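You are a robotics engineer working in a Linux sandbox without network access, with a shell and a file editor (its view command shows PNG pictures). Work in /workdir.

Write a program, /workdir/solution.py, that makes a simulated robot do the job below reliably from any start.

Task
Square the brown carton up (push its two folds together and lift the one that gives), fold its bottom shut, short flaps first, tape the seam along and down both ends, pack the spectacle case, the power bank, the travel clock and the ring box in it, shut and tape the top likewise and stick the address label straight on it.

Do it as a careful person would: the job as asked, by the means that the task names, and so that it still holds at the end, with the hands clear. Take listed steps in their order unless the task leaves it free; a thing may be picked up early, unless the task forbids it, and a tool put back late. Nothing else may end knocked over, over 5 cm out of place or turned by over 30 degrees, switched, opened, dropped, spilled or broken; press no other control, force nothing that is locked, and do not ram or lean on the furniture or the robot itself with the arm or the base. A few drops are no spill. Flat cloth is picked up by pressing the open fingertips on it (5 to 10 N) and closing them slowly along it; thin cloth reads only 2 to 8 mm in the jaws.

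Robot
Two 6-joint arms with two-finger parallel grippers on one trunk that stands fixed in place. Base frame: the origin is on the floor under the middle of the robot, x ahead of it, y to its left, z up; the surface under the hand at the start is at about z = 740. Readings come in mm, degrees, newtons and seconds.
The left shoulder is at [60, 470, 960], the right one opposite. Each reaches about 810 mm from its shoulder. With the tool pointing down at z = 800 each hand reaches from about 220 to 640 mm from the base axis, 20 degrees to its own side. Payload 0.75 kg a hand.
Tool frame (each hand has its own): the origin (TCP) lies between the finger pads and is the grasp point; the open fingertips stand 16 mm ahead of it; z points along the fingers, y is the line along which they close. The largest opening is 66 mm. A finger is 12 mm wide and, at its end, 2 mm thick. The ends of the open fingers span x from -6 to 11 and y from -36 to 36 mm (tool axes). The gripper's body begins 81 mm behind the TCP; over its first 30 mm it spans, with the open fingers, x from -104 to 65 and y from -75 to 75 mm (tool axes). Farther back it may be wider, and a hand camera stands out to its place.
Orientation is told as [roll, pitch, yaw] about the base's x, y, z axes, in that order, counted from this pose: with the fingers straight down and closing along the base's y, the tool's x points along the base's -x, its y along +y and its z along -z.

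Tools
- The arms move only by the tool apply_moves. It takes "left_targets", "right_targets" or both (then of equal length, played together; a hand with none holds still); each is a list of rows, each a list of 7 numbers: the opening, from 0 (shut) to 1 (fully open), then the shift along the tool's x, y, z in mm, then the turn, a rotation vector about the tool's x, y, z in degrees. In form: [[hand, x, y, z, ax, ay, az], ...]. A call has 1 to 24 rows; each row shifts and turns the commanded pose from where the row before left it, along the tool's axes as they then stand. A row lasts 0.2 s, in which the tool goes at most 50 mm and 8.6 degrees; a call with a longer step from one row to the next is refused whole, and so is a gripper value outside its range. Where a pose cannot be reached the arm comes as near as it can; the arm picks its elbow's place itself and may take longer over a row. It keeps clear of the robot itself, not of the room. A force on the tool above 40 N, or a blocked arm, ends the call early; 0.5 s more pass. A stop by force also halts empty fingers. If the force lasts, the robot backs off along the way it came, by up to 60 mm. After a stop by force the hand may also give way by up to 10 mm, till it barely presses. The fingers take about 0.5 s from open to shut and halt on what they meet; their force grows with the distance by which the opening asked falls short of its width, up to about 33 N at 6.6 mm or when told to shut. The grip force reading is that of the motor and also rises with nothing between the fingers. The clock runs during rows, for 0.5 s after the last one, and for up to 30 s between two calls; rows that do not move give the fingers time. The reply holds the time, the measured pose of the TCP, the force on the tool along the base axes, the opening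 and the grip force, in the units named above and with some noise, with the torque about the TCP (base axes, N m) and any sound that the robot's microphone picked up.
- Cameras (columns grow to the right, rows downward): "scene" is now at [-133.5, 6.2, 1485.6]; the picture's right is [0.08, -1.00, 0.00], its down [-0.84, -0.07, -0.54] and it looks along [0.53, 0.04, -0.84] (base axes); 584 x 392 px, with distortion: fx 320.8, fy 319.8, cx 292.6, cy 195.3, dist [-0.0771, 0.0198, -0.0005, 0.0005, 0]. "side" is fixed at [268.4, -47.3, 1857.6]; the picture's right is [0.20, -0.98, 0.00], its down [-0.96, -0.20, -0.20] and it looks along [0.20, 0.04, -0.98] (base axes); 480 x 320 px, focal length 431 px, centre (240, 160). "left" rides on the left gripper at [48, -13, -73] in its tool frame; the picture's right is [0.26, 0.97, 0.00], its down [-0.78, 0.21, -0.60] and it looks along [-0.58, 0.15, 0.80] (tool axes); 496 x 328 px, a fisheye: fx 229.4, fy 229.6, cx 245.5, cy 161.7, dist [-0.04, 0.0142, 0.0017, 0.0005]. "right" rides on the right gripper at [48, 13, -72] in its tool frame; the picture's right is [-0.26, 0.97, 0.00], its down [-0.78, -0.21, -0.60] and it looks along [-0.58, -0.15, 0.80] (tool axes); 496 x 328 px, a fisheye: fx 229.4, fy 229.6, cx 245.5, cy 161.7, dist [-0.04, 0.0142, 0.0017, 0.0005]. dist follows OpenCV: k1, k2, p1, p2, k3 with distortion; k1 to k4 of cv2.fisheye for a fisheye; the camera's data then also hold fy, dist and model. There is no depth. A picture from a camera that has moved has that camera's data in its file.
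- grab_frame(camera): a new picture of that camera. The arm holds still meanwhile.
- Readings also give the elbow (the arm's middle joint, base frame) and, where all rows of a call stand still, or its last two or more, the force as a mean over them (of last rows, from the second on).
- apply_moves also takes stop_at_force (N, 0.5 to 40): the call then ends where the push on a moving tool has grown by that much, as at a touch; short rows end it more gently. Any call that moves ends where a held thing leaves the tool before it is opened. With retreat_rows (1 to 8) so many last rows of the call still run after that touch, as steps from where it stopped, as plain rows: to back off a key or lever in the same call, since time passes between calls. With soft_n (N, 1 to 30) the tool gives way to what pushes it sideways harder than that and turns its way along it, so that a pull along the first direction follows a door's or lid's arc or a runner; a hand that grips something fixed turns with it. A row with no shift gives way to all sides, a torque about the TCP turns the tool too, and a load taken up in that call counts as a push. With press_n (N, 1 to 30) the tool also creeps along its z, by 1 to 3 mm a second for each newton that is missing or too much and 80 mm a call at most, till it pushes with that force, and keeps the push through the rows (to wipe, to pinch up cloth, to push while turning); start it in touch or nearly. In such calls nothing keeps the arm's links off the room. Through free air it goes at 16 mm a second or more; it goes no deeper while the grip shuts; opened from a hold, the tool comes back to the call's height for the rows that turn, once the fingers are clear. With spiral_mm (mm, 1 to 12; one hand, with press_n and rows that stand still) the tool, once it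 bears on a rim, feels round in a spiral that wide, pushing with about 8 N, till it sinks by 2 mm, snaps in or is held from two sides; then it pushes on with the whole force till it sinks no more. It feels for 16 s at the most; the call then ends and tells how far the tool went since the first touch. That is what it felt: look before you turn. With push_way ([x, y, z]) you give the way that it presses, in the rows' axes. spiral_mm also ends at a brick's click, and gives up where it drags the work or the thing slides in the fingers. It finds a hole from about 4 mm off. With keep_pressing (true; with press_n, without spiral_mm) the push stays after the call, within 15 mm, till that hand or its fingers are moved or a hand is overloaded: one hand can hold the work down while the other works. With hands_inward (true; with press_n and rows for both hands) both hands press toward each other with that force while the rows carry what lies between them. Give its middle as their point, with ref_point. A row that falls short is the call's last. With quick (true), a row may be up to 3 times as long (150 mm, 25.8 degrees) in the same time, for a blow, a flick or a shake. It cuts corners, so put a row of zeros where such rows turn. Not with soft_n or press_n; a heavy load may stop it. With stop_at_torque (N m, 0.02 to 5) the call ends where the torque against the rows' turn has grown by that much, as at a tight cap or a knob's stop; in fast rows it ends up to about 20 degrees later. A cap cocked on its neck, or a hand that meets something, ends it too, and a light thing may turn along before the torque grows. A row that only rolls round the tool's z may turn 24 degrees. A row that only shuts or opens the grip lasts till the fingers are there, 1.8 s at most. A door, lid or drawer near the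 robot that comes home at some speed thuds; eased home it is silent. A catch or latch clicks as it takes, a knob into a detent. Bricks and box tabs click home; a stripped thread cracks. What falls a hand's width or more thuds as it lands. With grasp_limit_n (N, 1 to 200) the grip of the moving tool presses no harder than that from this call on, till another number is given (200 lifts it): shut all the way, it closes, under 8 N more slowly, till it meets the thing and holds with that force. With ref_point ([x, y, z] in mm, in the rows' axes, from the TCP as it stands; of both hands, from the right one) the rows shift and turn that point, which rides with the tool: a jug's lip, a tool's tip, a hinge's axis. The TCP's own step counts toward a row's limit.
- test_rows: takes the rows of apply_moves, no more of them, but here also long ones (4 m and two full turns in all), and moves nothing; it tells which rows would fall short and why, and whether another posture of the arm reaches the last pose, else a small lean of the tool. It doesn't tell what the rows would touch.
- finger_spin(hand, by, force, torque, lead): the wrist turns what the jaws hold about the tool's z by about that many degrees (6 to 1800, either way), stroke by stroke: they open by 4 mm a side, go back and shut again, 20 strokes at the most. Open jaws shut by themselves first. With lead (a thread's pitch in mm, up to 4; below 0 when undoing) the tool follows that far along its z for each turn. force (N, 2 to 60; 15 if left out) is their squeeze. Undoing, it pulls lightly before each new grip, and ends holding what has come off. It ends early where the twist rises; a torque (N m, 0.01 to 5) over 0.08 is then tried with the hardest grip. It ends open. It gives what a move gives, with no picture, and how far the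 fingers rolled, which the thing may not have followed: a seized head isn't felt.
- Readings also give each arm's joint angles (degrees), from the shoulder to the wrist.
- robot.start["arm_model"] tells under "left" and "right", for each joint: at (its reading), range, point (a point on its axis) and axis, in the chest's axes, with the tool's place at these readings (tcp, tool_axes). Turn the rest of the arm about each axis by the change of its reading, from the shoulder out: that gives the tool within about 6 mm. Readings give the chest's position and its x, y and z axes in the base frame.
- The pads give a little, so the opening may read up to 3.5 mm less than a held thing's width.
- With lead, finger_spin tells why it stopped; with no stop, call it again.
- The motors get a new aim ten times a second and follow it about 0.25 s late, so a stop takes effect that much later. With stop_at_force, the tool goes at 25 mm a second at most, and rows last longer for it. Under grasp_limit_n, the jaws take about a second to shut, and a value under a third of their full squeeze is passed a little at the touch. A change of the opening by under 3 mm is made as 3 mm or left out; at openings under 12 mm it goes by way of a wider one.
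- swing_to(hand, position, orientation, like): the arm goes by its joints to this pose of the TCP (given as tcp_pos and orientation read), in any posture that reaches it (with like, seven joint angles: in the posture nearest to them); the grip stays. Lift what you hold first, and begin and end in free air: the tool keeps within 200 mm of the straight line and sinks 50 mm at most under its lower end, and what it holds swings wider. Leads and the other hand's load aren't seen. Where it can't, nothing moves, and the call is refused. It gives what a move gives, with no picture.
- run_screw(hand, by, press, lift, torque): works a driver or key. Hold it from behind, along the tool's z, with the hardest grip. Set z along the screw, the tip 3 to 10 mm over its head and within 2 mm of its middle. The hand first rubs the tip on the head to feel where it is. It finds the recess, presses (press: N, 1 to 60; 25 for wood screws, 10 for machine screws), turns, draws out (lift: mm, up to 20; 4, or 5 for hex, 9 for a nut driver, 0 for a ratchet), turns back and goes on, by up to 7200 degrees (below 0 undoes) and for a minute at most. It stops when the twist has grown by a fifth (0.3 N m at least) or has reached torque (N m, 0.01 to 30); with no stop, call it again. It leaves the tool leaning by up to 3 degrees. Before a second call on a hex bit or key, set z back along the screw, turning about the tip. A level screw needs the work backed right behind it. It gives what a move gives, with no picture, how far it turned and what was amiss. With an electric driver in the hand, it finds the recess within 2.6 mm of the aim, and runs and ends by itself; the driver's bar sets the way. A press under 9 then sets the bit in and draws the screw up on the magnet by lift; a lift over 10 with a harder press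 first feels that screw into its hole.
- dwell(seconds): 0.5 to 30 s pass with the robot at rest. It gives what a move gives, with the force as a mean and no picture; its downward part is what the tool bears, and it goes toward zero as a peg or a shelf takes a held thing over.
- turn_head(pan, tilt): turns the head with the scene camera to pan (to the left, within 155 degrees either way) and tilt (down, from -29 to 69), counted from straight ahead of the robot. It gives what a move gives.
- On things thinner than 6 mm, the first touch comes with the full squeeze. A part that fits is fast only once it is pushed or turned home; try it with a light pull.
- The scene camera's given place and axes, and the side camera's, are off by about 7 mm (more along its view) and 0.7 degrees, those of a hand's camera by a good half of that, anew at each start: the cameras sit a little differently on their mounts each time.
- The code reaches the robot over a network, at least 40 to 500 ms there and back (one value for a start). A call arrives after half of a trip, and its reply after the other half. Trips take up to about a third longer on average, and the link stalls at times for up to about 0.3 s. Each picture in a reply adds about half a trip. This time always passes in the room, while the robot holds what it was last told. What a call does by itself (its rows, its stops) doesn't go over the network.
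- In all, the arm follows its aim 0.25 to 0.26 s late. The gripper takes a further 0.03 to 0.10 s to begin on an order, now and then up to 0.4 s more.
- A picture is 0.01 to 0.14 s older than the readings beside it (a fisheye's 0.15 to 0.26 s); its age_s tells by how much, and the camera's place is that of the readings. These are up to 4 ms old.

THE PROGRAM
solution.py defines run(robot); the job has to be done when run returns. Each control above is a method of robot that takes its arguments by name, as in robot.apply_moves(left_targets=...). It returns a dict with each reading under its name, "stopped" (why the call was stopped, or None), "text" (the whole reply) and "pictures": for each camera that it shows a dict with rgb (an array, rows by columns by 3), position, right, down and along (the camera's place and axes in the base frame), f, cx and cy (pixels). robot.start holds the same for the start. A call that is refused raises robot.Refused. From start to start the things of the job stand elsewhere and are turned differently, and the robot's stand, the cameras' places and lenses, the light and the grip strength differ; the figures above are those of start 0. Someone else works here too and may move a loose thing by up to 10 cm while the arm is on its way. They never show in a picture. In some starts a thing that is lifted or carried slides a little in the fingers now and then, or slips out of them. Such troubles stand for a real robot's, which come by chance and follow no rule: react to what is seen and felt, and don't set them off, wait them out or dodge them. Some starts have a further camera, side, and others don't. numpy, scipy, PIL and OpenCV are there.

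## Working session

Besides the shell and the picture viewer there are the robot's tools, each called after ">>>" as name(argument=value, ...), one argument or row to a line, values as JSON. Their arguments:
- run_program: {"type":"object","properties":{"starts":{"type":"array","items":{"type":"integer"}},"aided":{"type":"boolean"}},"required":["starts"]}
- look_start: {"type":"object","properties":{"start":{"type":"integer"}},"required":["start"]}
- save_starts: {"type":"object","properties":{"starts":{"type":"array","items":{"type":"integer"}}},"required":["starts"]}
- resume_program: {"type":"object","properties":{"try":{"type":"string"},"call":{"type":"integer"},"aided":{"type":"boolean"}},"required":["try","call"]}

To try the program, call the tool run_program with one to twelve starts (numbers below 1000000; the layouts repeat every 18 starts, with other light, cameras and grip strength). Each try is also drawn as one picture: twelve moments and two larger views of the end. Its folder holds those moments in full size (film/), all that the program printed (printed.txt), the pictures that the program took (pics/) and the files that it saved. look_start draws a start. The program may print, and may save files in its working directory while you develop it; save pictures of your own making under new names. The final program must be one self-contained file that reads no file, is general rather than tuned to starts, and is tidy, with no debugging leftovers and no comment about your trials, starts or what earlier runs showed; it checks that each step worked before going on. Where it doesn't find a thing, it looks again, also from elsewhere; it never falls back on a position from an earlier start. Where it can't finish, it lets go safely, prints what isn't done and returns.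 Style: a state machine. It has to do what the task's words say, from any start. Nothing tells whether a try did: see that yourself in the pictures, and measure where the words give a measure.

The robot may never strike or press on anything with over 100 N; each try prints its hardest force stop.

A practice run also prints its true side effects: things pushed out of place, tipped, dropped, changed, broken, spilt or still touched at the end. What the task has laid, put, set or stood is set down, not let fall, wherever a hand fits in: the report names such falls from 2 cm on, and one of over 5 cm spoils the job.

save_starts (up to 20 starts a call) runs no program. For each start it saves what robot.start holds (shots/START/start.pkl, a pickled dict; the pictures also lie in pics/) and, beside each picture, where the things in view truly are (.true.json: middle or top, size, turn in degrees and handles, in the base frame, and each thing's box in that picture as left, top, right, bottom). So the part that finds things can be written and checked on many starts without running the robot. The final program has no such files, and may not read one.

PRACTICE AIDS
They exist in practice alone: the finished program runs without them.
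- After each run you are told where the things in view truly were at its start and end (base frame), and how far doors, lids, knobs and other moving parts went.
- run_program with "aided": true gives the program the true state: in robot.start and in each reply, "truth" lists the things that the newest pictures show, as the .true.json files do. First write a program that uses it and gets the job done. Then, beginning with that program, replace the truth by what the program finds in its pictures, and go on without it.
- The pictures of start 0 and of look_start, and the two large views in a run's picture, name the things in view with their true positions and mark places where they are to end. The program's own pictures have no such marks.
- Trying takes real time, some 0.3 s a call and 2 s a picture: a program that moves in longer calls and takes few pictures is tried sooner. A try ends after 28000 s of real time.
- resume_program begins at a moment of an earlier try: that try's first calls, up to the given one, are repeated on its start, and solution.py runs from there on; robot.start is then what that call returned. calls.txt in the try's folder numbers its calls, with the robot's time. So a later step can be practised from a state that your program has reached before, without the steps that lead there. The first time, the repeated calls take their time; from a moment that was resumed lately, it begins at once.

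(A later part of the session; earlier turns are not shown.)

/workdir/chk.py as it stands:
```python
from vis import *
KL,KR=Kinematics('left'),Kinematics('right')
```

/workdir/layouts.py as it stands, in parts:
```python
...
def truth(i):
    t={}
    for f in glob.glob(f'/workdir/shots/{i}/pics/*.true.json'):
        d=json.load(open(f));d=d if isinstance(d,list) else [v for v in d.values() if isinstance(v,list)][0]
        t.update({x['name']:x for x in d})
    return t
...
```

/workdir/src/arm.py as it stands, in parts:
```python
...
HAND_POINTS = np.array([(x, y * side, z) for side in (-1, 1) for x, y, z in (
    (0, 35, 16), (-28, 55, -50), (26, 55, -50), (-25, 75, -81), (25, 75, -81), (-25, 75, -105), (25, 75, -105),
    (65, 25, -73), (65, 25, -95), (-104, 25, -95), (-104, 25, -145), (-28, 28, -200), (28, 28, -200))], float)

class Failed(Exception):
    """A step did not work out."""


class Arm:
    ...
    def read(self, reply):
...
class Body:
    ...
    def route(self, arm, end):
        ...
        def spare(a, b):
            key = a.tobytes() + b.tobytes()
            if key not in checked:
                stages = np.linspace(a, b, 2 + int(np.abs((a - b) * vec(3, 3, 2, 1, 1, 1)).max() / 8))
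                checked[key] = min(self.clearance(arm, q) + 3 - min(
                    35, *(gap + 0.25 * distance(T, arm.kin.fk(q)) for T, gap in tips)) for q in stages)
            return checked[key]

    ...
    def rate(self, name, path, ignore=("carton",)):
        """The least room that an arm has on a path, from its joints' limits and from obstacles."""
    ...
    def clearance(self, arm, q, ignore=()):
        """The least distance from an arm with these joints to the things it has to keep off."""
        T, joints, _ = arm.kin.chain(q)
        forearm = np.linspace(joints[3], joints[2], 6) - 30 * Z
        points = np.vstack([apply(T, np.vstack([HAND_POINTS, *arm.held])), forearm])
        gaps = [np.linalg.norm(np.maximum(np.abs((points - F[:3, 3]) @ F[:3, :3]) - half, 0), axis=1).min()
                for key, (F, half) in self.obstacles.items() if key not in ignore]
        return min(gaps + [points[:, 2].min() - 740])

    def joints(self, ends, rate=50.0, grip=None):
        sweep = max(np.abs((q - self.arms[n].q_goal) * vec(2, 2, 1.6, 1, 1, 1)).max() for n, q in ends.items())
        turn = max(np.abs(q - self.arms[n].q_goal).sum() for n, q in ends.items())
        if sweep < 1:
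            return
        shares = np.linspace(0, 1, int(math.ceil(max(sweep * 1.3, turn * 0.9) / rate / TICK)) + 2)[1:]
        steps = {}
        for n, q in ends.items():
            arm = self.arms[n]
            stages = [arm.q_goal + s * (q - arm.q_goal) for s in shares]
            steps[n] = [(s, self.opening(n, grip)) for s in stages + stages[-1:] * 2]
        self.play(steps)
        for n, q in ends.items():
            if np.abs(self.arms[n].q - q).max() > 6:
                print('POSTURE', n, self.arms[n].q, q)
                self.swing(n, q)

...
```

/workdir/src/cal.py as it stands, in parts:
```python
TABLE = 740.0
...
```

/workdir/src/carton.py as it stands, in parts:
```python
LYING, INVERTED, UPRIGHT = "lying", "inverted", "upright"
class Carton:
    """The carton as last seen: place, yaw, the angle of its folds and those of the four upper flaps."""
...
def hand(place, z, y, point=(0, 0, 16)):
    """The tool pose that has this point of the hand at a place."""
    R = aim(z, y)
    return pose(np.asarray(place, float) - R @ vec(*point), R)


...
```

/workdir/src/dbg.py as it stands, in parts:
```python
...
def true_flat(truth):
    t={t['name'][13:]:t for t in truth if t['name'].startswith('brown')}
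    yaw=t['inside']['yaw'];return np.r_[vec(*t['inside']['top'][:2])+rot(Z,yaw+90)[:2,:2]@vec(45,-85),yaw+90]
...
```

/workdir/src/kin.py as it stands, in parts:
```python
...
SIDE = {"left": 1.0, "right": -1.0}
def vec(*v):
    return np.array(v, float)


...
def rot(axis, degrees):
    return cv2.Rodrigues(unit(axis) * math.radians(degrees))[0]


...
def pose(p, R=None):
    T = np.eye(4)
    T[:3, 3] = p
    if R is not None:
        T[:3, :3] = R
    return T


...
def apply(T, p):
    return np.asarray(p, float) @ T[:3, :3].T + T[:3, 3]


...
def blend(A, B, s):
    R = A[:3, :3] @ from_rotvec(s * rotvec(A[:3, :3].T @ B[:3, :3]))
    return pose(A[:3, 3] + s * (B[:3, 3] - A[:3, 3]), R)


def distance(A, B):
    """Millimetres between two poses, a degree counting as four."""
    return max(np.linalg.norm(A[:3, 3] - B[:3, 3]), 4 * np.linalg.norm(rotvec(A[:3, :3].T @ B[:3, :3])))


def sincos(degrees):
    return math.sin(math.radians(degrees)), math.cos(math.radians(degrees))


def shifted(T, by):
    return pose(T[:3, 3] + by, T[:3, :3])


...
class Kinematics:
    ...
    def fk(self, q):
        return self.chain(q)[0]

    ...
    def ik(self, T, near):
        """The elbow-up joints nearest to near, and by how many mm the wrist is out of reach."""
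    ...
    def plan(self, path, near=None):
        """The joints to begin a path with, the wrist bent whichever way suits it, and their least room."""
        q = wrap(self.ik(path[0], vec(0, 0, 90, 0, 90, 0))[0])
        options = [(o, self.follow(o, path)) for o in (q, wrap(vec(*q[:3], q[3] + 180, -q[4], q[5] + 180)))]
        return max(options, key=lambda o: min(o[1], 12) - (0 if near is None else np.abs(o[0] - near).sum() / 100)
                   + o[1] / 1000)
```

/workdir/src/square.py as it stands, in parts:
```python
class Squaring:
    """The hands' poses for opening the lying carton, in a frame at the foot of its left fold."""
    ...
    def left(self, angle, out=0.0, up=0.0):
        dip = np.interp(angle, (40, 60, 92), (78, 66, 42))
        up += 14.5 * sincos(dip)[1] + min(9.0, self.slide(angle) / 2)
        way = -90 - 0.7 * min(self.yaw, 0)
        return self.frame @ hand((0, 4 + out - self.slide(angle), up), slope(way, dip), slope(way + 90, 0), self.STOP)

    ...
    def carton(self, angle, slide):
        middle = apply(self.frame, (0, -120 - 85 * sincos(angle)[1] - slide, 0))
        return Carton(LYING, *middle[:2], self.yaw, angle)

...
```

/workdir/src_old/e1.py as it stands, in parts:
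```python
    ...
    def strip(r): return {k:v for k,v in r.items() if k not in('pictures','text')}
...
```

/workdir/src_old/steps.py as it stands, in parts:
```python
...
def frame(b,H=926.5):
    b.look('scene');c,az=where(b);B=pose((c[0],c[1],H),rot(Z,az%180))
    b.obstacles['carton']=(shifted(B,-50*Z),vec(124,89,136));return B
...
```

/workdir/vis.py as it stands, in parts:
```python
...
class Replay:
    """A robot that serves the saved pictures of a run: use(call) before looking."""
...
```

```bash
cd /workdir && cat src_old/steps.py; ls src_old; cat mock.py vis.py zoom.py lg.py layouts.py; cat mk.sh parts.txt
```

```text
GRIP=pose((45,0,0),aim((1,0,-1),(0,-1,0)))
def frame(b,H=926.5):
    b.look('scene');c,az=where(b);B=pose((c[0],c[1],H),rot(Z,az%180))
    b.obstacles['carton']=(shifted(B,-50*Z),vec(124,89,136));return B
def pinch(K,s,z,w=0,back=0,end=-1,f=1):
    R=aim(z,f*Y);return K@pose(vec(end*95,s*122,w)-(16+back)*R[:,2],R)
def carry(b,frames,zs,w=0,end=-1,f=1):
    L,R=b.left,b.right;arms=((L,1,zs[0]),(R,-1,zs[1]))
    P={a.name:[pinch(frames[0],s,z,w,75,end,f)]+[pinch(K,s,z,w,0,end,f) for K in frames]+[pinch(frames[-1],s,z,w,50,end,f)] for a,s,z in arms}
    b.obstacles['carton']=(frames[0],vec(136,124,89));b.travel(grip=1,settle=2,**P)
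    b.move(**{n:p[1] for n,p in P.items()},speed=60,settle=2)
    b.move(**{n:p[1] for n,p in P.items()},grip=0,rest=5)
    assert min(L.width,R.width)>.5
    b.move(**{n:p[2:-1] for n,p in P.items()},speed=60,turn=20,rest=2)
    b.move(**{n:p[-2] for n,p in P.items()},grip=.6,rest=4)
    b.move(**{n:p[-1] for n,p in P.items()},speed=60)
def shortfold(B,s,a,r=50):
    sn,cs=sincos(a)
    z=unit(vec(-s*math.tan(math.radians(np.interp(a,(120,165),(14,-3)))),-math.tan(math.radians(30)),-1))
    p=vec(s*(122-r*sn+4*cs),-45,-3+r*cs+4*sn)
    Rm=aim(z,X)
    if Rm[1,0]<0: Rm=aim(z,-X)
    return B@pose(p-16*z,Rm)
def fold_short(b,B,deep,end='bottom'):
    L,R=b.left,b.right
    arc=lambda a0,a1:{a.name:[shortfold(B,s,x) for x in np.linspace(a0,a1,8)] for a,s in((L,1),(R,-1))}
    out={a.name:[shifted(shortfold(B,s,-10),B[:3,0]*s*15+15*Z),shifted(shortfold(B,s,-10),B[:3,0]*s*15)] for a,s in((L,1),(R,-1))}
    b.travel(grip=0,settle=2,**{n:out[n]+arc(0,deep)[n] for n in out})
    b.move(**out,settle=2)
    a0=-10
    for a1,F in((2,0),(50,3),(100,6),(deep,8)):
        sn,cs=sincos((a0+a1)/2)
        for a,s in((L,1),(R,-1)): a.push=B[:3,:3]@vec(-s*cs,0,-sn)*F
        b.move(**arc(a0,a1),speed=60,rest=1);a0=a1
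    fl(b,'short at',end);sn,cs=sincos(deep)
    for a,s in((L,1),(R,-1)): a.push=B[:3,:3]@vec(-s*cs,0,-sn)*12
    b.move(**{a.name:a.goal for a in(L,R)},rest=4);fl(b,'short push',end)
    b.robot.dwell(seconds=15)
    L.push=R.push=np.zeros(3)
    b.move(**arc(deep,40),speed=60,rest=2)
    b.move(**{n:p[0] for n,p in out.items()});fl(b,'short done',end)
def longfold(B,s,a,x=20,r=65):
    sn,cs=sincos(a)
    z=unit(vec(-.7,.7,-1) if s<0 else vec(0,-.84,-1))
    p=vec(x,s*(87-r*sn+4*cs),r*cs+4*sn)
    return B@pose(p-16*z,aim(z,np.cross(Z,z)))
def fold_long(b,B,end='bottom'):
    L,R=b.left,b.right;arms=((L,-1),(R,1))
    arc=lambda a0,a1:{a.name:[longfold(B,s,x) for x in np.linspace(a0,a1,8)] for a,s in arms}
    out={a.name:[shifted(longfold(B,s,-10),B[:3,1]*s*20+30*Z),shifted(longfold(B,s,-10),B[:3,1]*s*20)] for a,s in arms}
    b.travel(grip=0,**{n:out[n]+arc(0,90)[n] for n in out})
    b.move(**out,grip=0,settle=2)
    a0=-10
    for a1,F in((2,0),(25,5),(50,7),(70,8),(90,12)):
        sn,cs=sincos((a0+a1)/2 if a1<90 else 90)
        for a,s in arms: a.push=B[:3,:3]@vec(0,-s*cs,-sn)*F
        b.move(**arc(a0,a1),speed=40,rest=2);fl(b,'long %d'%a1,end);a0=a1
    b.robot.dwell(seconds=10)
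    for a,s in arms: a.push=np.zeros(3)
    b.move(**{a.name:arc(90,35)[a.name]+[shifted(longfold(B,s,35),30*Z+B[:3,1]*s*50)] for a,s in arms},speed=50);fl(b,'long done',end)
def hold(B,x,h,t=20):
    sn,cs=sincos(t);z=vec(-sn,0,-cs)
    return B@pose(vec(x,0,h)-16*z,aim(z,-Y))
def hold_and_gun(b,B,G,end='bottom'):
    L,R=b.left,b.right
    b.travel(right=[shifted(G@GRIP,100*Z),G@GRIP],left=[hold(B,75,85),hold(B,75,0)],grip=1,settle=2)
    b.move(left=hold(B,75,-12),speed=40,rest=2);fl(b,'hold',end)
    b.move(right=G@GRIP,speed=50,settle=2)
    b.jaws('right',0,5);R.push=vec(0,0,4)
    b.move(right=shifted(G@GRIP,40*Z),speed=30,rest=3)
    b.move(right=shifted(G@GRIP,200*Z),speed=50,rest=3)
CARGO=apply(inv(GRIP),[(255,-31,0),(242,-44,30),(242,-44,-30),(127,82,25),(127,82,-25),(127,-28,25),(127,-28,-25),(-64,0,0)])
arm.py
cam.py
dbg.py
e1.py
e10.py
e11.py
e12.py
e13.py
e14.py
e15.py
e16.py
e17.py
e18.py
e19.py
e2.py
e20.py
e21.py
e22.py
e23.py
e24.py
e25.py
e26.py
e3.py
e4.py
e5.py
e6.py
e7.py
e8.py
e9.py
kin.py
see.py
steps.py
"""Kinematic stand-in for the robot: python3 mock.py [start]  (runs solution.py, flat-shaded pictures of robot.world)"""
import sys,pickle,numpy as np
G={};exec(compile(open('/workdir/solution.py').read(),'solution.py','exec'),G);globals().update({k:v for k,v in G.items() if not k.startswith('__')})
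class Mock:
    class Refused(Exception): pass
    mock=True
    def __init__(s,n):
        s.start=pickle.load(open(f'/workdir/shots/{n}/start.pkl','rb'));s.t=0;s.calls=0
        import json;s.start['truth']=json.load(open(f'/workdir/shots/{n}/pics/000_scene.true.json'))
        if isinstance(s.start['truth'],dict): s.start['truth']=[v for v in s.start['truth'].values() if isinstance(v,list)][0]
        s.K={n:Kinematics(n) for n in SIDE};s.q={n:np.delete(s.start[n+'_joint angles'],2) for n in SIDE};s.cmd={n:s.K[n].fk(s.q[n]) for n in SIDE};s.qc=dict(s.q);s.w={n:66. for n in SIDE}
        s.M={n:inv(s.cmd[n])@Picture(s.start['pictures'][n]).T for n in SIDE};s.scene=Picture(s.start['pictures']['scene']).T
        s.world=placed(lying(*true_flat(s.start['truth']),2),carton_plates(2));s.least={}
    def resume(s,f):
        c=s.ck=pickle.load(open(f,'rb'));s.t=c['t']
        for n in SIDE: a=c['arms'][n];s.q[n]=a['angles'].copy();s.qc[n]=s.q[n].copy();s.cmd[n]=a['command'].copy();s.w[n]=a['width']
        s.turn_head(0,50);s.start.update(s.reply()|{'pictures':s.start['pictures']})
        e=c['extra'];s.world=Carton(*e['c']).boxes() if 'c' in e else placed(lying(*e['flat'],2),carton_plates(2))
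    def reply(s):
        r=dict(t=s.t,stopped=None,text='',pictures={});s.calls+=1
        for n in SIDE:
            T=s.K[n].fk(s.q[n]);r.update({n+'_tcp_pos':T[:3,3],n+'_orientation':to_rpy(T[:3,:3]),n+'_joint angles':np.insert(s.q[n],2,0),n+'_width':s.w[n],n+'_contact_force':[0,0,0],n+'_grip_force':0})
        return r
    def goto(s,n,near):
        q=s.K[n].ik(s.cmd[n],near)[0];tau=s.K[n].effort(q,[]);band=PLAY+RUB*abs(tau);rest=q-GIVE*tau;s.qc[n]=q;s.q[n]=np.clip(s.q[n],rest-band,rest+band)
    def apply_moves(s,**a):
        for n in SIDE:
            rows=a.get(n+'_targets',[]);assert len(rows)<=24
            for r in rows:
                assert 0<=r[0]<=1 and np.linalg.norm(r[1:4])<=50 and np.linalg.norm(r[4:])<=8.6
                s.cmd[n]=s.cmd[n]@pose(r[1:4],from_rotvec(r[4:]));s.goto(n,s.qc[n]);s.w[n]=max(66*r[0],getattr(s,'held',2.5))
        s.t+=.2*max(len(a.get(n+'_targets',[])) for n in SIDE)+.5;return s.reply()
    def swing_to(s,hand,position,orientation,like):
        s.cmd[hand]=pose(position,from_rpy(orientation));s.goto(hand,np.delete(like,2));s.t+=3;return s.reply()
    def dwell(s,seconds): assert .5<=seconds<=30;s.t+=seconds;return s.reply()
    def turn_head(s,pan,tilt):
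        s.scene=pose((-125,0,1490),rot(Z,pan)@rot(Y,tilt)@np.column_stack([-Y,-Z,X]));return s.reply()
    def grab_frame(s,camera):
        d=dict(s.start['pictures'][camera]);T=s.scene if camera=='scene' else s.K[camera].fk(s.q[camera])@s.M[camera]
        d.update(position=T[:3,3],right=T[:3,0],down=T[:3,1],along=T[:3,2]);P=Picture(d)
        if hasattr(s,'ck'):
            if camera=='scene': T=T@s.ck['body']['head']
            else: a=s.ck['arms'][camera];T=s.K[camera].fk(s.q[camera]+a['offset'])@s.M[camera]@a['mount']
            P.T=T
        v,u=np.indices(P.clear.shape);hit=np.isfinite(depth(s.world,T[:3,3],P.rays(np.c_[u.ravel(),v.ravel()]))).reshape(u.shape)
        im=np.where(hit[...,None],(160,130,85),(85,66,56)).astype(float)
        if hasattr(s,'ck'): im[...,2]*=np.exp(np.log(136/91)-s.ck['body']['card'][camera])
        im=im.astype('uint8')
        if camera in SIDE:
            for sd in(-1,1): hide(P,apply(s.K[camera].fk(s.q[camera]),finger_points(s.w[camera]-3,sd)-Z),0)
            im[P.clear==0]=25
        d['rgb']=cv2.GaussianBlur(im,(0,0),.8);s.calls+=1
        return dict(pictures={camera:d},text='')
if __name__=='__main__':
    import os;os.makedirs('/tmp/mk',exist_ok=True);os.chdir('/tmp/mk')
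    import glob
    m=Mock(int(sys.argv[1].split('start')[-1])%18)
    if sys.argv[2:]: m.resume(glob.glob('/workdir/runs/%s/ck_*_%s.pkl'%(sys.argv[1],sys.argv[2]))[0])
    G['run'](m);print('mock done t=%.0f calls=%d'%(m.t,m.calls))
import dev;from dev import *
import pickle,glob,json,os
dev.load(*open('/workdir/parts.txt').read().split(),'dbg');globals().update({k:v for k,v in vars(dev).items() if not k.startswith('_')})
from lg import load as loadlog
class Replay:
    """A robot that serves the saved pictures of a run: use(call) before looking."""
    def __init__(s,run,ck):
        s.dir=glob.glob('/workdir/runs/%s*'%run)[0];s.log=loadlog(run);s.grabs=[i for i,l in enumerate(s.log) if l[1]=='grab_frame']
        fs=sorted(glob.glob(s.dir+'/pics/*.png'),key=lambda f:int(os.path.basename(f).split('_')[0]));s.files=fs[-len(s.grabs):]
        s.c=pickle.load(open(glob.glob('/workdir/runs/%s/ck_*.pkl'%ck)[0],'rb'));s.start=[l[3] for l in s.log if l[1]!='grab_frame'][0]
        s.b=b=Body(s);b.__dict__.update(s.c['body'])
        for n,a in b.arms.items(): a.__dict__.update(s.c['arms'][n]);a.kin=Kinematics(n);a.kin.__dict__.update(a.kin_)
    def use(s,k):
        s.k=k;prior=[l[3] for l in s.log[:s.grabs[k]] if l[1]!='grab_frame']
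        if prior: s.now=prior[-1];s.b.update(s.now)
        return s.b
    def dwell(s,seconds): return s.now
    def grab_frame(s,camera):
        f=s.files[s.k];assert camera in f,f;d=json.load(open(f[:-4]+'.json'));d['rgb']=cv2.imread(f)[...,::-1].copy()
        d.update(getattr(s,'lens',{}).get(camera,{}));return dict(pictures={camera:d})
def overlay(P,boxes,box=None,k=3,like=None):
    im=P.rgb[...,::-1].copy() if like is None else np.dstack([(like*255).astype('uint8')]*3)
    im=(255*(im/255.)**.7).astype('uint8');im[P.clear==0]//=2;im=cv2.resize(im,None,fx=k,fy=k,interpolation=cv2.INTER_CUBIC)
    for p in outline(P,boxes,4)[2]: cv2.circle(im,tuple(np.round((p+.5)*k-.5).astype(int)),1,(0,0,255),-1)
    return im if box is None else im[box[2]*k:box[3]*k,box[0]*k:box[1]*k]
import sys,glob,cv2,numpy as np
from mont import mont
# zoom.py RUN x0 x1 y0 y1 scale cols idx...   (scene pictures by index among the run's scene pictures; hand pictures with l-1 / r-2)
run=sorted(glob.glob('runs/%s*'%sys.argv[1]))[0];x0,x1,y0,y1=map(int,sys.argv[2:6]);sc=float(sys.argv[6]);ims=[];names=[]
for k in sys.argv[8:]:
    cam={'l':'left','r':'right','d':'side'}.get(k[0],'scene');fs=sorted(glob.glob(run+'/pics/*_%s.png'%cam),key=lambda f:int(f.split('/')[-1].split('_')[0]));f=fs[int(k.lstrip('lrd'))];im=cv2.imread(f)
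    im=im[y0:y1,x0:x1] if cam=='scene' else im[::-1,::-1]
    im=cv2.resize(im,(int((x1-x0)*sc),int((y1-y0)*sc)),interpolation=cv2.INTER_CUBIC);ims.append((255*(im/255.)**.7).astype('uint8'));names.append(k)
mont(ims,'v/m.png',int(sys.argv[7]),1,names)
import pickle,sys,glob,numpy as np
def load(run):
    f=open(glob.glob('/workdir/runs/%s*/log.pkl'%run)[0],'rb');out=[]
    while True:
        try: out.append(pickle.load(f))
        except EOFError: return out
if __name__=='__main__':
    np.set_printoptions(precision=1,suppress=True,linewidth=200)
    for n,k,a,r in load(sys.argv[1]):
        if int(sys.argv[2])<=n<=int(sys.argv[3]) and k!='grab_frame':
            print(n,k,*[(h[0],len(a.get(h+'_targets',[])),r[h+'_tcp_pos'],r[h+'_contact_force'],r[h+'_width'],r[h+'_joint angles'] if sys.argv[5:] else '') for h in('left','right') if h[0] in sys.argv[4]],r['stopped'] or '')
from chk import *
def truth(i):
    t={}
    for f in glob.glob(f'/workdir/shots/{i}/pics/*.true.json'):
        d=json.load(open(f));d=d if isinstance(d,list) else [v for v in d.values() if isinstance(v,list)][0]
        t.update({x['name']:x for x in d})
    return t
if __name__=='__main__':
  ims=[];s=.42
  px=lambda p:np.round(np.c_[(620-p[:,1])*s,(860-p[:,0])*s]).astype(np.int32)
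  for i in(0,1,2,3,4,5,9,11,12,13,15,16):
    t=truth(i);im=np.full((int(680*s),int(1280*s),3),60,np.uint8)
    for x in range(200,900,100):
        for y in range(-600,700,100): cv2.circle(im,tuple(px(vec(x,y)[None])[0]),1+(y==0),(160,160,160),-1)
    def rect(c,yaw,a,b,col): cv2.polylines(im,[px(vec(*c[:2])+(vec((1,1),(1,-1),(-1,-1),(-1,1))*(a/2,b/2))@rot(Z,yaw)[:2,:2].T)],True,col,1,cv2.LINE_AA)
    f=true_flat(list(t.values()));rect(f,f[2],272,410,(80,170,230));line='%d flat %s'%(i,f.round())
    for n,col in(('spectacle case',(255,120,0)),('power bank',(0,0,0)),('travel clock',(0,0,255)),('ring box',(255,0,200)),('address label',(255,255,255))):
        if n in t: rect(t[n]['centre'],t[n]['yaw'],*t[n]['size'][:2],col)
    g=t.get('red tape gun')
    if g:
        G=pose(g['handles'][0],rot(Z,g['yaw']));rect(g['handles'][0],g['yaw'],127,22,(0,0,255));cv2.circle(im,tuple(px(apply(G,[(127,27,0)]))[0]),int(55*s),(0,140,255));rect(apply(G,(215,-20,0)),g['yaw'],80,50,(0,140,255))
        line+=' gun %s %s'%(g['handles'][0][:2],g['yaw'])
    l=t.get('address label');print(line,l and (l['centre'][:2],l['yaw']));ims.append(im)
  mont(ims,'v/m.png',3,1,[str(i) for i in(0,1,2,3,4,5,9,11,12,13,15,16)])
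#!/bin/bash
cd /workdir; out=""; for f in "$@"; do out="$out src/$f.py"; done
python3 - $out <<'P'
import sys
open('solution.py','w').write('\n\n'.join(open(f).read().strip('\n')+'\n' for f in sys.argv[1:]))
P
python3 -m py_compile solution.py
see arm cal carton square carry
```

View /workdir/start0/pics/000_scene.png

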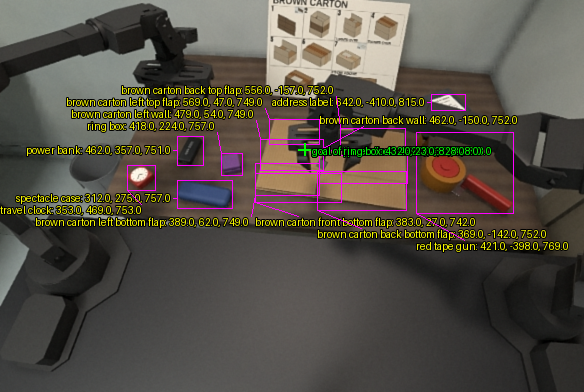

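```bash
cd /workdir && python3 layouts.py; cat src_old/e23.py; python3 - <<'P'
from layouts import *
t=truth(0)
for k,v in t.items(): print(k,{a:b for a,b in v.items() if a not in('name','box')})
P
```

```text
0 flat [469. -66.  -5.] gun [373.0, -480.0] 49.0 ([642.0, -410.0], -60.0)
1 flat [445. -40.   0.] gun [357.0, -474.0] 45.0 ([605.0, -410.0], -90.0)
2 flat [422. -62. -29.] ([664.0, -377.0], -115.0)
3 flat [494. -72.  -4.] gun [344.0, -488.0] 44.0 ([644.0, -387.0], -86.0)
4 flat [405. -50.  12.] gun [350.0, -454.0] 46.0 ([674.0, -356.0], -95.0)
5 flat [451. -74.  -9.] gun [454.0, -460.0] 48.0 ([719.0, -375.0], -99.0)
9 flat [417. -46. -21.] gun [328.0, -528.0] 53.0 ([566.0, -449.0], -92.0)
11 flat [426. -64. -13.] ([703.0, -361.0], -117.0)
12 flat [369. -21.  11.] gun [457.0, -448.0] 50.0 ([725.0, -362.0], -100.0)
13 flat [417. -40.  -4.] gun [433.0, -471.0] 66.0 ([650.0, -352.0], -116.0)
15 flat [470. -41.  -3.] gun [400.0, -490.0] 56.0 ([640.0, -454.0], -72.0)
16 flat [384. -37.  17.] ([659.0, -383.0], -85.0)
def run(robot):
    b,ck,ex=begin(robot);L,R=b.left,b.right;assert ck
    B=ex['B'];B=pose((396.5,-53,926.5),rot(Z,144))
    P=lambda x,z,lean=0:B@gun_at(vec(x,11,z),X,lean)@GRIP
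    def go(*steps):
        for x,z,l in steps:
            b.move(right=P(x,z,l),speed=30,turn=15,rest=2);b.look('scene');g=T_(b.robot,'red tape gun');c,az=where(b)
            print('#%d'%b.robot.n,(x,z,l),'w%.1f'%R.width,'lag',(B[:3,:3].T@R.lag()).round(),g and (apply(inv(B),g['centre']).round(),g['tilt']),c[:2],round(az))
    go((-140,-55,0),(-112,-55,0),(-112,-10,0),(-112,8,2),(-108,12,4),(-90,-1,8),(-30,-1,8));b.look('left')
    z=unit(vec(-.3,.2,-1));side=B@pose(vec(10,-48,-14)-16*z,aim(z,-X if 0 else X))
    away=B@pose(vec(40,-150,70)-16*z,aim(z,-Y))
    b.move(left=[hold(B,85,50),away]);b.look('left')
    go((30,-1,8),(105,-1,10),(108,14,10),(108,14,65));b.look('left')
    print([(T_(b.robot,n+' bottom flap') or {}).get('now') for n in('left','right','front','back')])
    b.travel(left=[shifted(side,60*Z),side]);b.look('left')
    b.move(left=side,speed=40,rest=2);b.look('left');fl(b,'rehold')
    save(b,'edge',B=B)
    go((108,4,65),(124,4,65),(136,0,65),(136,-12,65),(122,-20,65),(120,-40,65),(120,-65,65));b.look('left')
    save(b,'down',B=B)
    go((120,-65,50),(120,-65,40),(120,-65,30),(120,-65,20),(150,-65,20),(180,-40,20))
brown carton {'centre': [476.0, 19.0, 742.0], 'size': [240.0, 101.0, 4.0], 'yaw': -95.0, 'tilt': 0, 'foot_top_z': [740.0, 743.0]}
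spectacle case {'centre': [312.0, 275.0, 757.0], 'size': [145.0, 54.0, 34.0], 'yaw': -97.0, 'tilt': 0, 'foot_top_z': [740.0, 774.0]}
brown carton inside {'top': [432.0, 23.0, 828.0], 'size': [228.0, 158.0], 'yaw': -95.0}
power bank {'centre': [462.0, 357.0, 751.0], 'size': [92.0, 44.0, 22.0], 'yaw': 173.0, 'tilt': 0, 'foot_top_z': [740.0, 762.0]}
travel clock {'centre': [353.0, 469.0, 753.0], 'size': [55.0, 55.0, 26.0], 'yaw': 147.0, 'tilt': 0, 'foot_top_z': [740.0, 766.0]}
ring box {'centre': [418.0, 224.0, 757.0], 'size': [50.0, 50.0, 34.0], 'yaw': -161.0, 'tilt': 0, 'foot_top_z': [740.0, 774.0]}
address label {'centre': [642.0, -410.0, 815.0], 'size': [76.0, 114.0, 0.0], 'yaw': -60.0, 'tilt': 0, 'foot_top_z': [814.0, 816.0]}
brown carton front bottom flap {'centre': [383.0, 27.0, 742.0], 'handles': [[351.0, 69.0, 742.0]], 'moves': 'turns', 'axis': [0.08, 1.0, 0.0], 'pivot': [426.0, 23.0, 742.0], 'now': 0.0, 'shut_open': [90.0, 0.0]}
brown carton back bottom flap {'centre': [369.0, -142.0, 752.0], 'handles': [[331.0, -178.0, 752.0]], 'moves': 'turns', 'axis': [-0.08, -1.0, 0.0], 'pivot': [412.0, -146.0, 752.0], 'now': 0.0, 'shut_open': [90.0, 0.0]}
brown carton left bottom flap {'centre': [389.0, 62.0, 749.0], 'handles': [[352.0, 37.0, 750.0]], 'moves': 'turns', 'axis': [-0.08, -1.0, 0.03], 'pivot': [432.0, 58.0, 749.0], 'now': 0.0, 'shut_open': [90.0, 0.0]}
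brown carton back wall {'centre': [462.0, -150.0, 752.0], 'moves': 'turns', 'axis': [-1.0, 0.08, 0.0], 'pivot': [453.0, -270.0, 750.0], 'now': 178.0, 'shut_open': [90.0, 0.0]}
brown carton left wall {'centre': [479.0, 54.0, 749.0], 'moves': 'turns', 'axis': [-1.0, 0.08, 0.0], 'pivot': [472.0, -30.0, 750.0], 'now': 2.0, 'shut_open': [90.0, 0.0]}
brown carton front top flap {'centre': [570.0, 12.0, 742.0], 'handles': [[604.0, 9.0, 742.0]], 'moves': 'turns', 'axis': [-0.08, -1.0, 0.0], 'pivot': [527.0, 15.0, 742.0], 'now': 0.0, 'shut_open': [90.0, 0.0]}
brown carton left top flap {'centre': [569.0, 47.0, 749.0], 'handles': [[603.0, 44.0, 749.0]], 'moves': 'turns', 'axis': [0.08, 1.0, -0.03], 'pivot': [526.0, 51.0, 749.0], 'now': 0.0, 'shut_open': [90.0, 0.0]}
brown carton back top flap {'centre': [556.0, -157.0, 752.0], 'handles': [[591.0, -160.0, 752.0]], 'moves': 'turns', 'axis': [0.08, 1.0, 0.0], 'pivot': [513.0, -154.0, 752.0], 'now': 0.0, 'shut_open': [90.0, 0.0]}
red tape gun {'centre': [421.0, -398.0, 769.0], 'size': [307.0, 125.0, 58.0], 'yaw': 49.0, 'tilt': 0, 'foot_top_z': [740.0, 798.0], 'handles': [[373.0, -480.0, 769.0]]}
```

View /workdir/v/m.png

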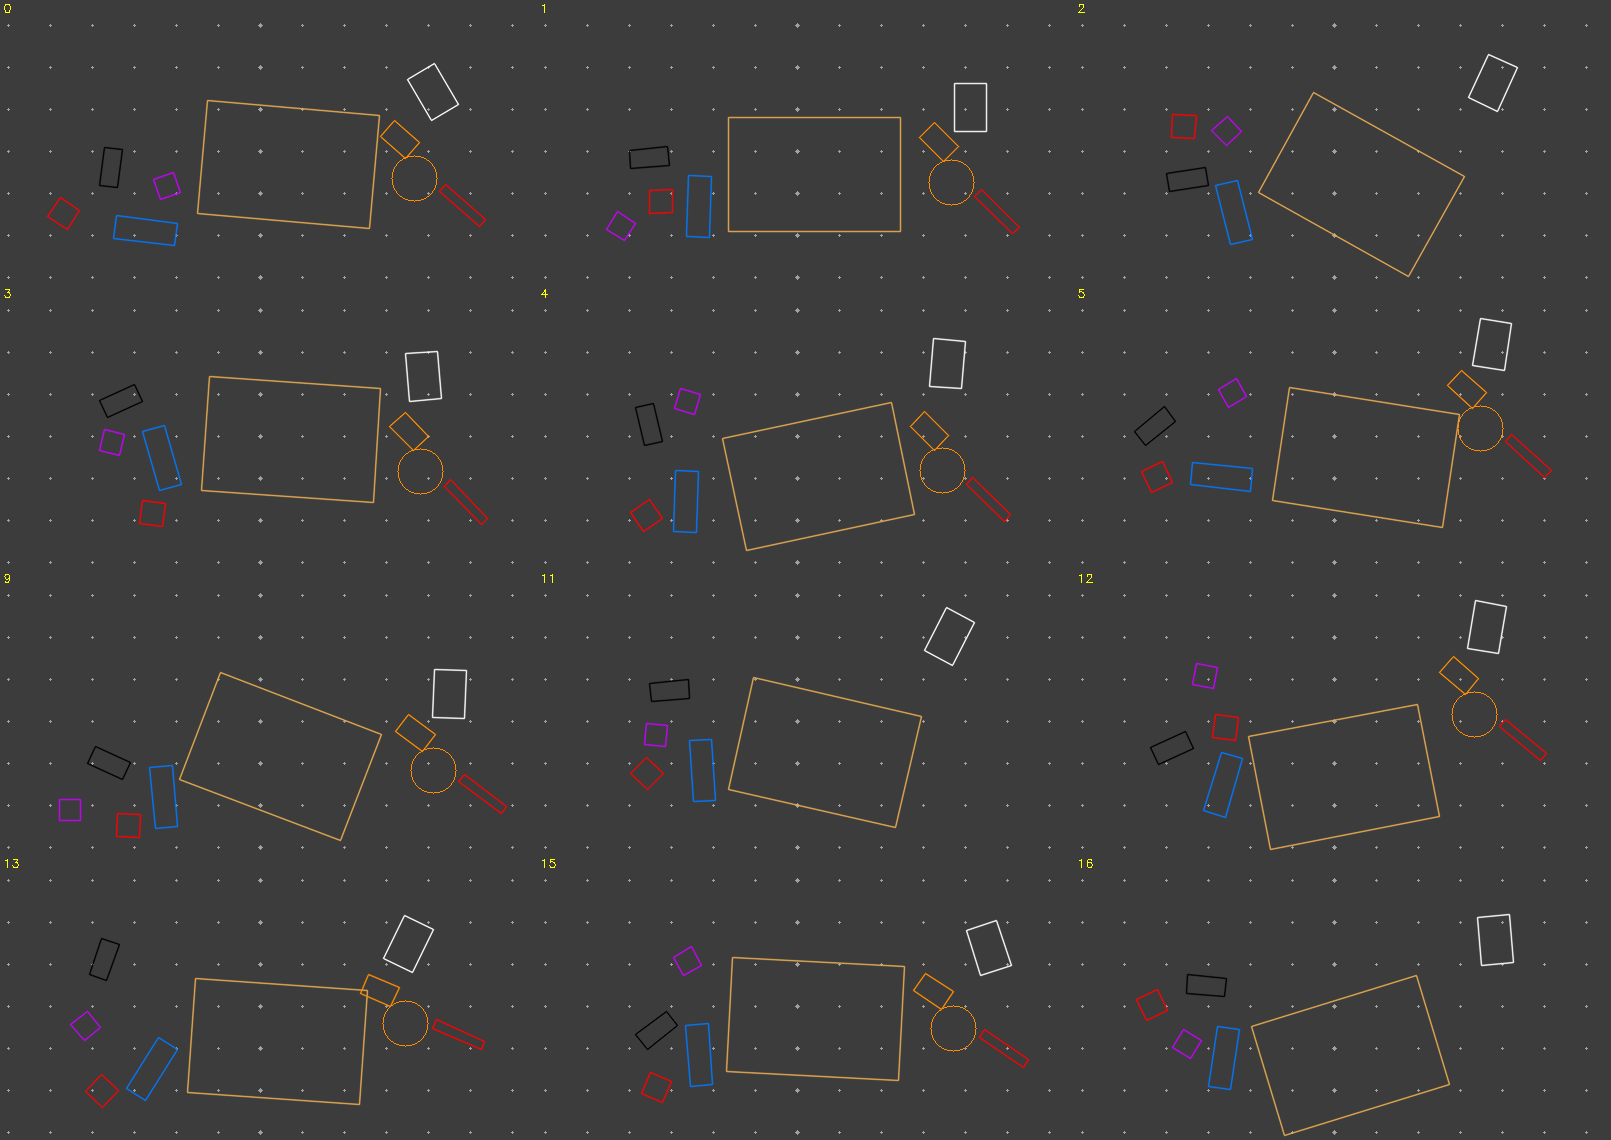

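```bash
cd /workdir && cat > src/carry.py <<'P'
BENCH = (400.0, -55.0, 148.0)
OPEN_GROUND = (460.0, -55.0, 0.0)
STAND = (350.0, -50.0, 90.0)


def pinch(frame, side, end, lean, flip, back=0.0):
    """A hand on the short flap at one side and end of the carton, leaning in the flap's plane."""
    sn, cs = sincos(lean)
    way = vec(0, sn, -end * cs)
    return frame @ hand(vec(122 * side, -0.5 * lean, 97 * end) - back * way, way, flip * X)


def plan_carry(body, frames, end):
    """The best way for each hand to pinch a short flap and follow it through these frames, and the room left."""
    paths, rooms = {}, []
    for name, side in SIDE.items():
        options = []
        for lean in (0, -12, 12, -22, 22, -32, 32):
            for flip in (1, -1):
                grasp = (side, end, lean, flip)
                path = [pinch(frames[0], *grasp, 62)] + [pinch(F, *grasp) for F in frames]
                path.append(shifted(path[-1], 55 * Z) if frames[-1][2, 2] ** 2 > 0.5 else pinch(frames[-1], *grasp, 62))
                options.append((min(body.rate(name, path), 25) - abs(lean) / 10, path, lean, flip))
        room, paths[name], *rest = max(options, key=lambda option: option[0])
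        rooms.append((round(room), *rest))
    print('  rooms', rooms)
    return paths, min(rooms)[0]


def stand_frames(carton, place):
    """The lying carton's way up onto its top flaps at a place."""
    start = carton.frame
    frames = [start, shifted(start, 30 * Z)]
    for share, rise in ((0.2, 66), (0.4, 86), (0.6, 92), (0.8, 84), (1.0, 62), (1.0, 46)):
        middle = carton.middle[:2] + min(1.0, 1.5 * share) * (vec(*place[:2]) - carton.middle[:2])
        heading = carton.yaw + share ** 2 * (place[2] - 90 - carton.yaw)
        frames.append(pose((*middle, TABLE + 89 + rise), rot(Z, heading) @ rot(Y, 90 * share) @ np.column_stack([Y, Z, X])))
    return frames


def slide_frames(carton, place):
    """The carton's way to another place, just above the table."""
    start, goal = carton.frame, Carton(carton.stance, *place, carton.shear).frame
    return [start] + [shifted(blend(start, goal, share), 15 * Z) for share in (0, 0.33, 0.67, 1)] + [shifted(goal, -Z)]
P
cat > t1.py <<'P'
from vis import *
from layouts import truth
r=Replay('068','068');b=r.b
for i in (0,1,2,3,4,5,9,11,12,13,15,16):
    f=true_flat(list(truth(i).values()))
    w=Squaring(b,Carton(LYING,*f,2),130);c=w.carton(88,130)
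    print(i,c.x[:3].round())
    plan_carry(b,stand_frames(c,STAND),-1);plan_carry(b,slide_frames(c,OPEN_GROUND),-1)
c=Carton(LYING,*OPEN_GROUND)
for s in((350,-50,90),(330,-50,90),(370,-50,90),(350,-50,110),(370,-55,120)):
    print(s);plan_carry(b,stand_frames(c,s),-1);plan_carry(b,slide_frames(Carton(INVERTED,*s),BENCH),1)
P
time python3 t1.py 2>&1 | paste - - - 
```

```text
Traceback (most recent call last):	  File "/workdir/t1.py", line 3, in <module>	    r=Replay('068','068');b=r.b
  File "/workdir/vis.py", line 10, in __init__	    s.c=pickle.load(open(glob.glob('/workdir/runs/%s/ck_*.pkl'%ck)[0],'rb'));s.start=[l[3] for l in s.log if l[1]!='grab_frame'][0]	                         ~~~~~~~~~~~~~~~~~~~~~~~~~~~~~~~~~~~~~~~~~^^^
IndexError: list index out of range		
real	0m0.723s
user	0m0.828s
sys	0m0.087s
```

```bash
cd /workdir && sed -i "s#runs/%s/ck_\*.pkl'%ck#runs/%s*/ck_*.pkl'%ck#" vis.py && time python3 t1.py 2>&1 | paste - - - 
```

```text
0 [ 465. -113.   -5.]	  rooms [(11, -12, 1), (12, -22, 1)]	  rooms [(22, -32, 1), (22, -32, 1)]
1 [445. -88.   0.]	  rooms [(5, 0, 1), (8, -22, 1)]	  rooms [(22, -32, 1), (22, -32, 1)]
2 [ 399. -104.  -29.]	  rooms [(7, -12, 1), (5, 0, 1)]	  rooms [(22, -32, 1), (6, -32, 1)]
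3 [ 491. -120.   -4.]	  rooms [(11, -12, 1), (12, -22, 1)]	  rooms [(22, -32, 1), (22, -32, 1)]
4 [415. -97.  12.]	  rooms [(4, -12, 1), (4, -12, -1)]	  rooms [(6, -32, 1), (21, -32, 1)]
5 [ 444. -121.   -9.]	  rooms [(6, -12, 1), (6, -22, 1)]	  rooms [(22, -32, 1), (22, -32, 1)]
9 [399. -91. -21.]	  rooms [(5, 0, 1), (5, 0, 1)]	  rooms [(22, -32, 1), (6, -32, 1)]
11 [ 415. -111.  -13.]	  rooms [(5, 0, 1), (5, 0, 1)]	  rooms [(22, -32, 1), (6, -32, 1)]
12 [379. -68.  11.]	  rooms [(5, 0, 1), (4, -12, -1)]	  rooms [(6, -32, 1), (16, -32, 1)]
13 [414. -88.  -4.]	  rooms [(5, 0, 1), (4, -12, 1)]	  rooms [(22, -32, 1), (17, -32, 1)]
15 [468. -89.  -3.]	  rooms [(11, -12, 1), (12, -22, 1)]	  rooms [(22, -32, 1), (22, -32, 1)]
16 [398. -83.  17.]	  rooms [(4, -12, 1), (4, -12, -1)]	  rooms [(6, -32, 1), (19, -32, 1)]
(350, -50, 90)	  rooms [(5, 0, 1), (12, -22, 1)]	  rooms [(16, 0, 1), (23, -22, 1)]
(330, -50, 90)	  rooms [(5, 0, 1), (14, -22, 1)]	  rooms [(16, 0, 1), (23, -22, 1)]
(370, -50, 90)	  rooms [(5, 0, 1), (9, -22, 1)]	  rooms [(16, 0, 1), (23, -22, 1)]
(350, -50, 110)	  rooms [(14, -22, 1), (4, -12, 1)]	  rooms [(21, 12, 1), (23, -22, 1)]
(370, -55, 120)	  rooms [(20, -32, 1), (2, -12, 1)]	  rooms [(23, 12, 1), (23, -22, 1)]
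real	0m6.683s
user	0m6.791s
sys	0m0.092s
```

```bash
cd /workdir && python3 - <<'P'
s=open('src/arm.py').read()
old=s[s.index("        gaps = [np.linalg.norm(np.maximum(np.abs((points"):s.index("    def joints(self")]
new='''        gaps = [gap(points, *box).min() for key, box in self.obstacles.items() if key not in ignore]
        return min(gaps + [points[:, 2].min() - 740])

'''
s=s.replace(old,new)
s=s.replace('''class Failed(Exception):''','''def gap(points, frame, half):
    """How far points lie outside a box; negative inside it."""
    beyond = np.abs((points - frame[:3, 3]) @ frame[:3, :3]) - half
    return np.linalg.norm(np.maximum(beyond, 0), axis=1) + np.minimum(beyond.max(1), 0)


class Failed(Exception):''')
s=s.replace("35, *(gap + 0.25 * distance(T, arm.kin.fk(q)) for T, gap in tips))","35, *(free + 0.25 * distance(T, arm.kin.fk(q)) for T, free in tips))")
open('src/arm.py','w').write(s)
P
cat > t1.py <<'P'
from vis import *
import io,contextlib,itertools
r=Replay('068','068');b=r.b
def q(f,*a):
    with contextlib.redirect_stdout(io.StringIO()) as o: v=f(*a)[1]
    return v,o.getvalue().strip()
res=[]
for g in itertools.product((440,470,500),(-40,-10),(0,)):
  for s in itertools.product((330,360,390),(g[1],),(85,90,100)):
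    res.append((*q(plan_carry,b,stand_frames(Carton(LYING,*g),s),-1),g,s))
for x in sorted(res,reverse=True)[:14]: print(x)
P
time python3 t1.py 2>&1 
```

```text
(18, 'rooms [(21, -12, 1), (18, -12, 1)]', (500, -10, 0), (330, -10, 100))
(18, 'rooms [(20, -12, 1), (18, -12, 1)]', (500, -10, 0), (330, -10, 90))
(18, 'rooms [(18, -12, 1), (18, -12, 1)]', (500, -10, 0), (330, -10, 85))
(16, 'rooms [(16, -12, 1), (18, -12, 1)]', (500, -10, 0), (360, -10, 90))
(14, 'rooms [(17, -22, 1), (14, -12, 1)]', (470, -10, 0), (330, -10, 100))
(14, 'rooms [(17, -12, 1), (14, -22, 1)]', (500, -40, 0), (330, -40, 90))
(14, 'rooms [(14, -12, 1), (15, -22, 1)]', (470, -10, 0), (330, -10, 85))
(14, 'rooms [(14, -12, 1), (14, -22, 1)]', (470, -40, 0), (330, -40, 90))
(14, 'rooms [(14, -12, 1), (14, -12, 1)]', (470, -10, 0), (360, -10, 90))
(14, 'rooms [(14, -12, 1), (14, -12, 1)]', (470, -10, 0), (330, -10, 90))
(13, 'rooms [(22, -12, 1), (13, -12, 1)]', (500, -40, 0), (330, -40, 100))
(13, 'rooms [(21, -12, 1), (13, -12, 1)]', (500, -10, 0), (360, -10, 100))
(13, 'rooms [(18, -12, 1), (13, -12, 1)]', (500, -40, 0), (360, -40, 100))
(13, 'rooms [(14, -12, 1), (13, -12, 1)]', (470, -10, 0), (360, -10, 100))
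real	0m15.194s
user	0m15.174s
sys	0m0.103s
```

```bash
cd /workdir && sed -i 's/^OPEN_GROUND.*/OPEN_GROUND = (500.0, -10.0, 0.0)/; s/^STAND.*/STAND = (335.0, -10.0, 92.0)/' src/carry.py && cat > t1.py <<'P'
from vis import *
from layouts import truth
r=Replay('068','068');b=r.b
for i in (2,4,12,16):
    f=true_flat(list(truth(i).values()))
    w=Squaring(b,Carton(LYING,*f,2),130);c=w.carton(88,130)
    P,_=plan_carry(b,slide_frames(c,OPEN_GROUND),-1)
    for n,p in P.items():
        a=b.arms[n];q,room=a.kin.plan(p);print(i,n,q.round(),round(room),round(b.clearance(a,q,('carton',))),a.kin.ik(p[-2],q)[0].round())
plan_carry(b,slide_frames(Carton(INVERTED,*STAND),BENCH),1)
P
time python3 t1.py 2>&1 
```

```text
  rooms [(23, -22, 1), (6, -32, 1)]
2 left [ 73.  23. 130.  57. -51. -24.] 35 23 [ 68.  35. 112.  84. -60. -36.]
2 right [ 92.  29. 103. -47.  88. 140.] 32 37 [ 65.  28. 115. -88.  50. 135.]
  rooms [(6, -32, 1), (21, -32, 1)]
4 left [ 90.  44.  74. -57.  84. 120.] 24 37 [ 66.  30. 111. -85.  51. 132.]
4 right [ 73.  -0. 154.  81. -49. -32.] 24 37 [ 65.  28. 115.  92. -50. -45.]
  rooms [(6, -32, 1), (16, -32, 1)]
12 left [ 94.  38.  85. -56.  84. 126.] 30 37 [ 66.  30. 111. -85.  51. 132.]
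12 right [ 86.   4. 148.  94. -55. -34.] 30 37 [ 65.  28. 115.  92. -50. -45.]
  rooms [(6, -32, 1), (19, -32, 1)]
16 left [ 92.  47.  67. -54.  92. 121.] 22 37 [ 66.  30. 111. -85.  51. 132.]
16 right [ 72.  -2. 156.  74. -47. -30.] 22 37 [ 65.  28. 115.  92. -50. -45.]
  rooms [(18, 12, 1), (23, -22, 1)]
real	0m1.640s
user	0m1.759s
sys	0m0.056s
```

```bash
cd /workdir && cat >> t1.py <<'P'
P,_=plan_carry(b,slide_frames(c,OPEN_GROUND),-1);a=b.left;q,room=a.kin.plan(P['left'])
for T in P['left']:
    q=a.kin.ik(T,q)[0];pts=apply(T,HAND_POINTS);g=gap(pts,*b.obstacles['deck']);print(q.round(),round(b.clearance(a,q,('carton',))),HAND_POINTS[g.argmin()],pts[g.argmin()].round())
P
python3 t1.py 2>&1 | tail -8
```

```text
[ 92.  47.  67. -54.  92. 121.] 37 [ 65. -25. -73.] [121. -66. 870.]
[ 86.  48.  73. -56.  84. 123.] 4 [ 65. -25. -73.] [172. -51. 837.]
[ 86.  46.  73. -56.  85. 122.] 19 [ 65. -25. -73.] [172. -51. 852.]
[ 81.  38.  89. -63.  73. 124.] 27 [ 65.  25. -73.] [200.  44. 852.]
[ 74.  32. 102. -72.  62. 126.] 56 [ 65.  25. -95.] [227.  90. 864.]
[ 66.  27. 111. -83.  51. 129.] 99 [ 65. -25. -95.] [274.  87. 864.]
[ 66.  30. 111. -85.  51. 132.] 96 [ 65. -25. -95.] [274.  87. 848.]
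[ 73.  23. 115. -78.  56. 129.] 63 [ 65. -25. -95.] [222.  87. 881.]
```

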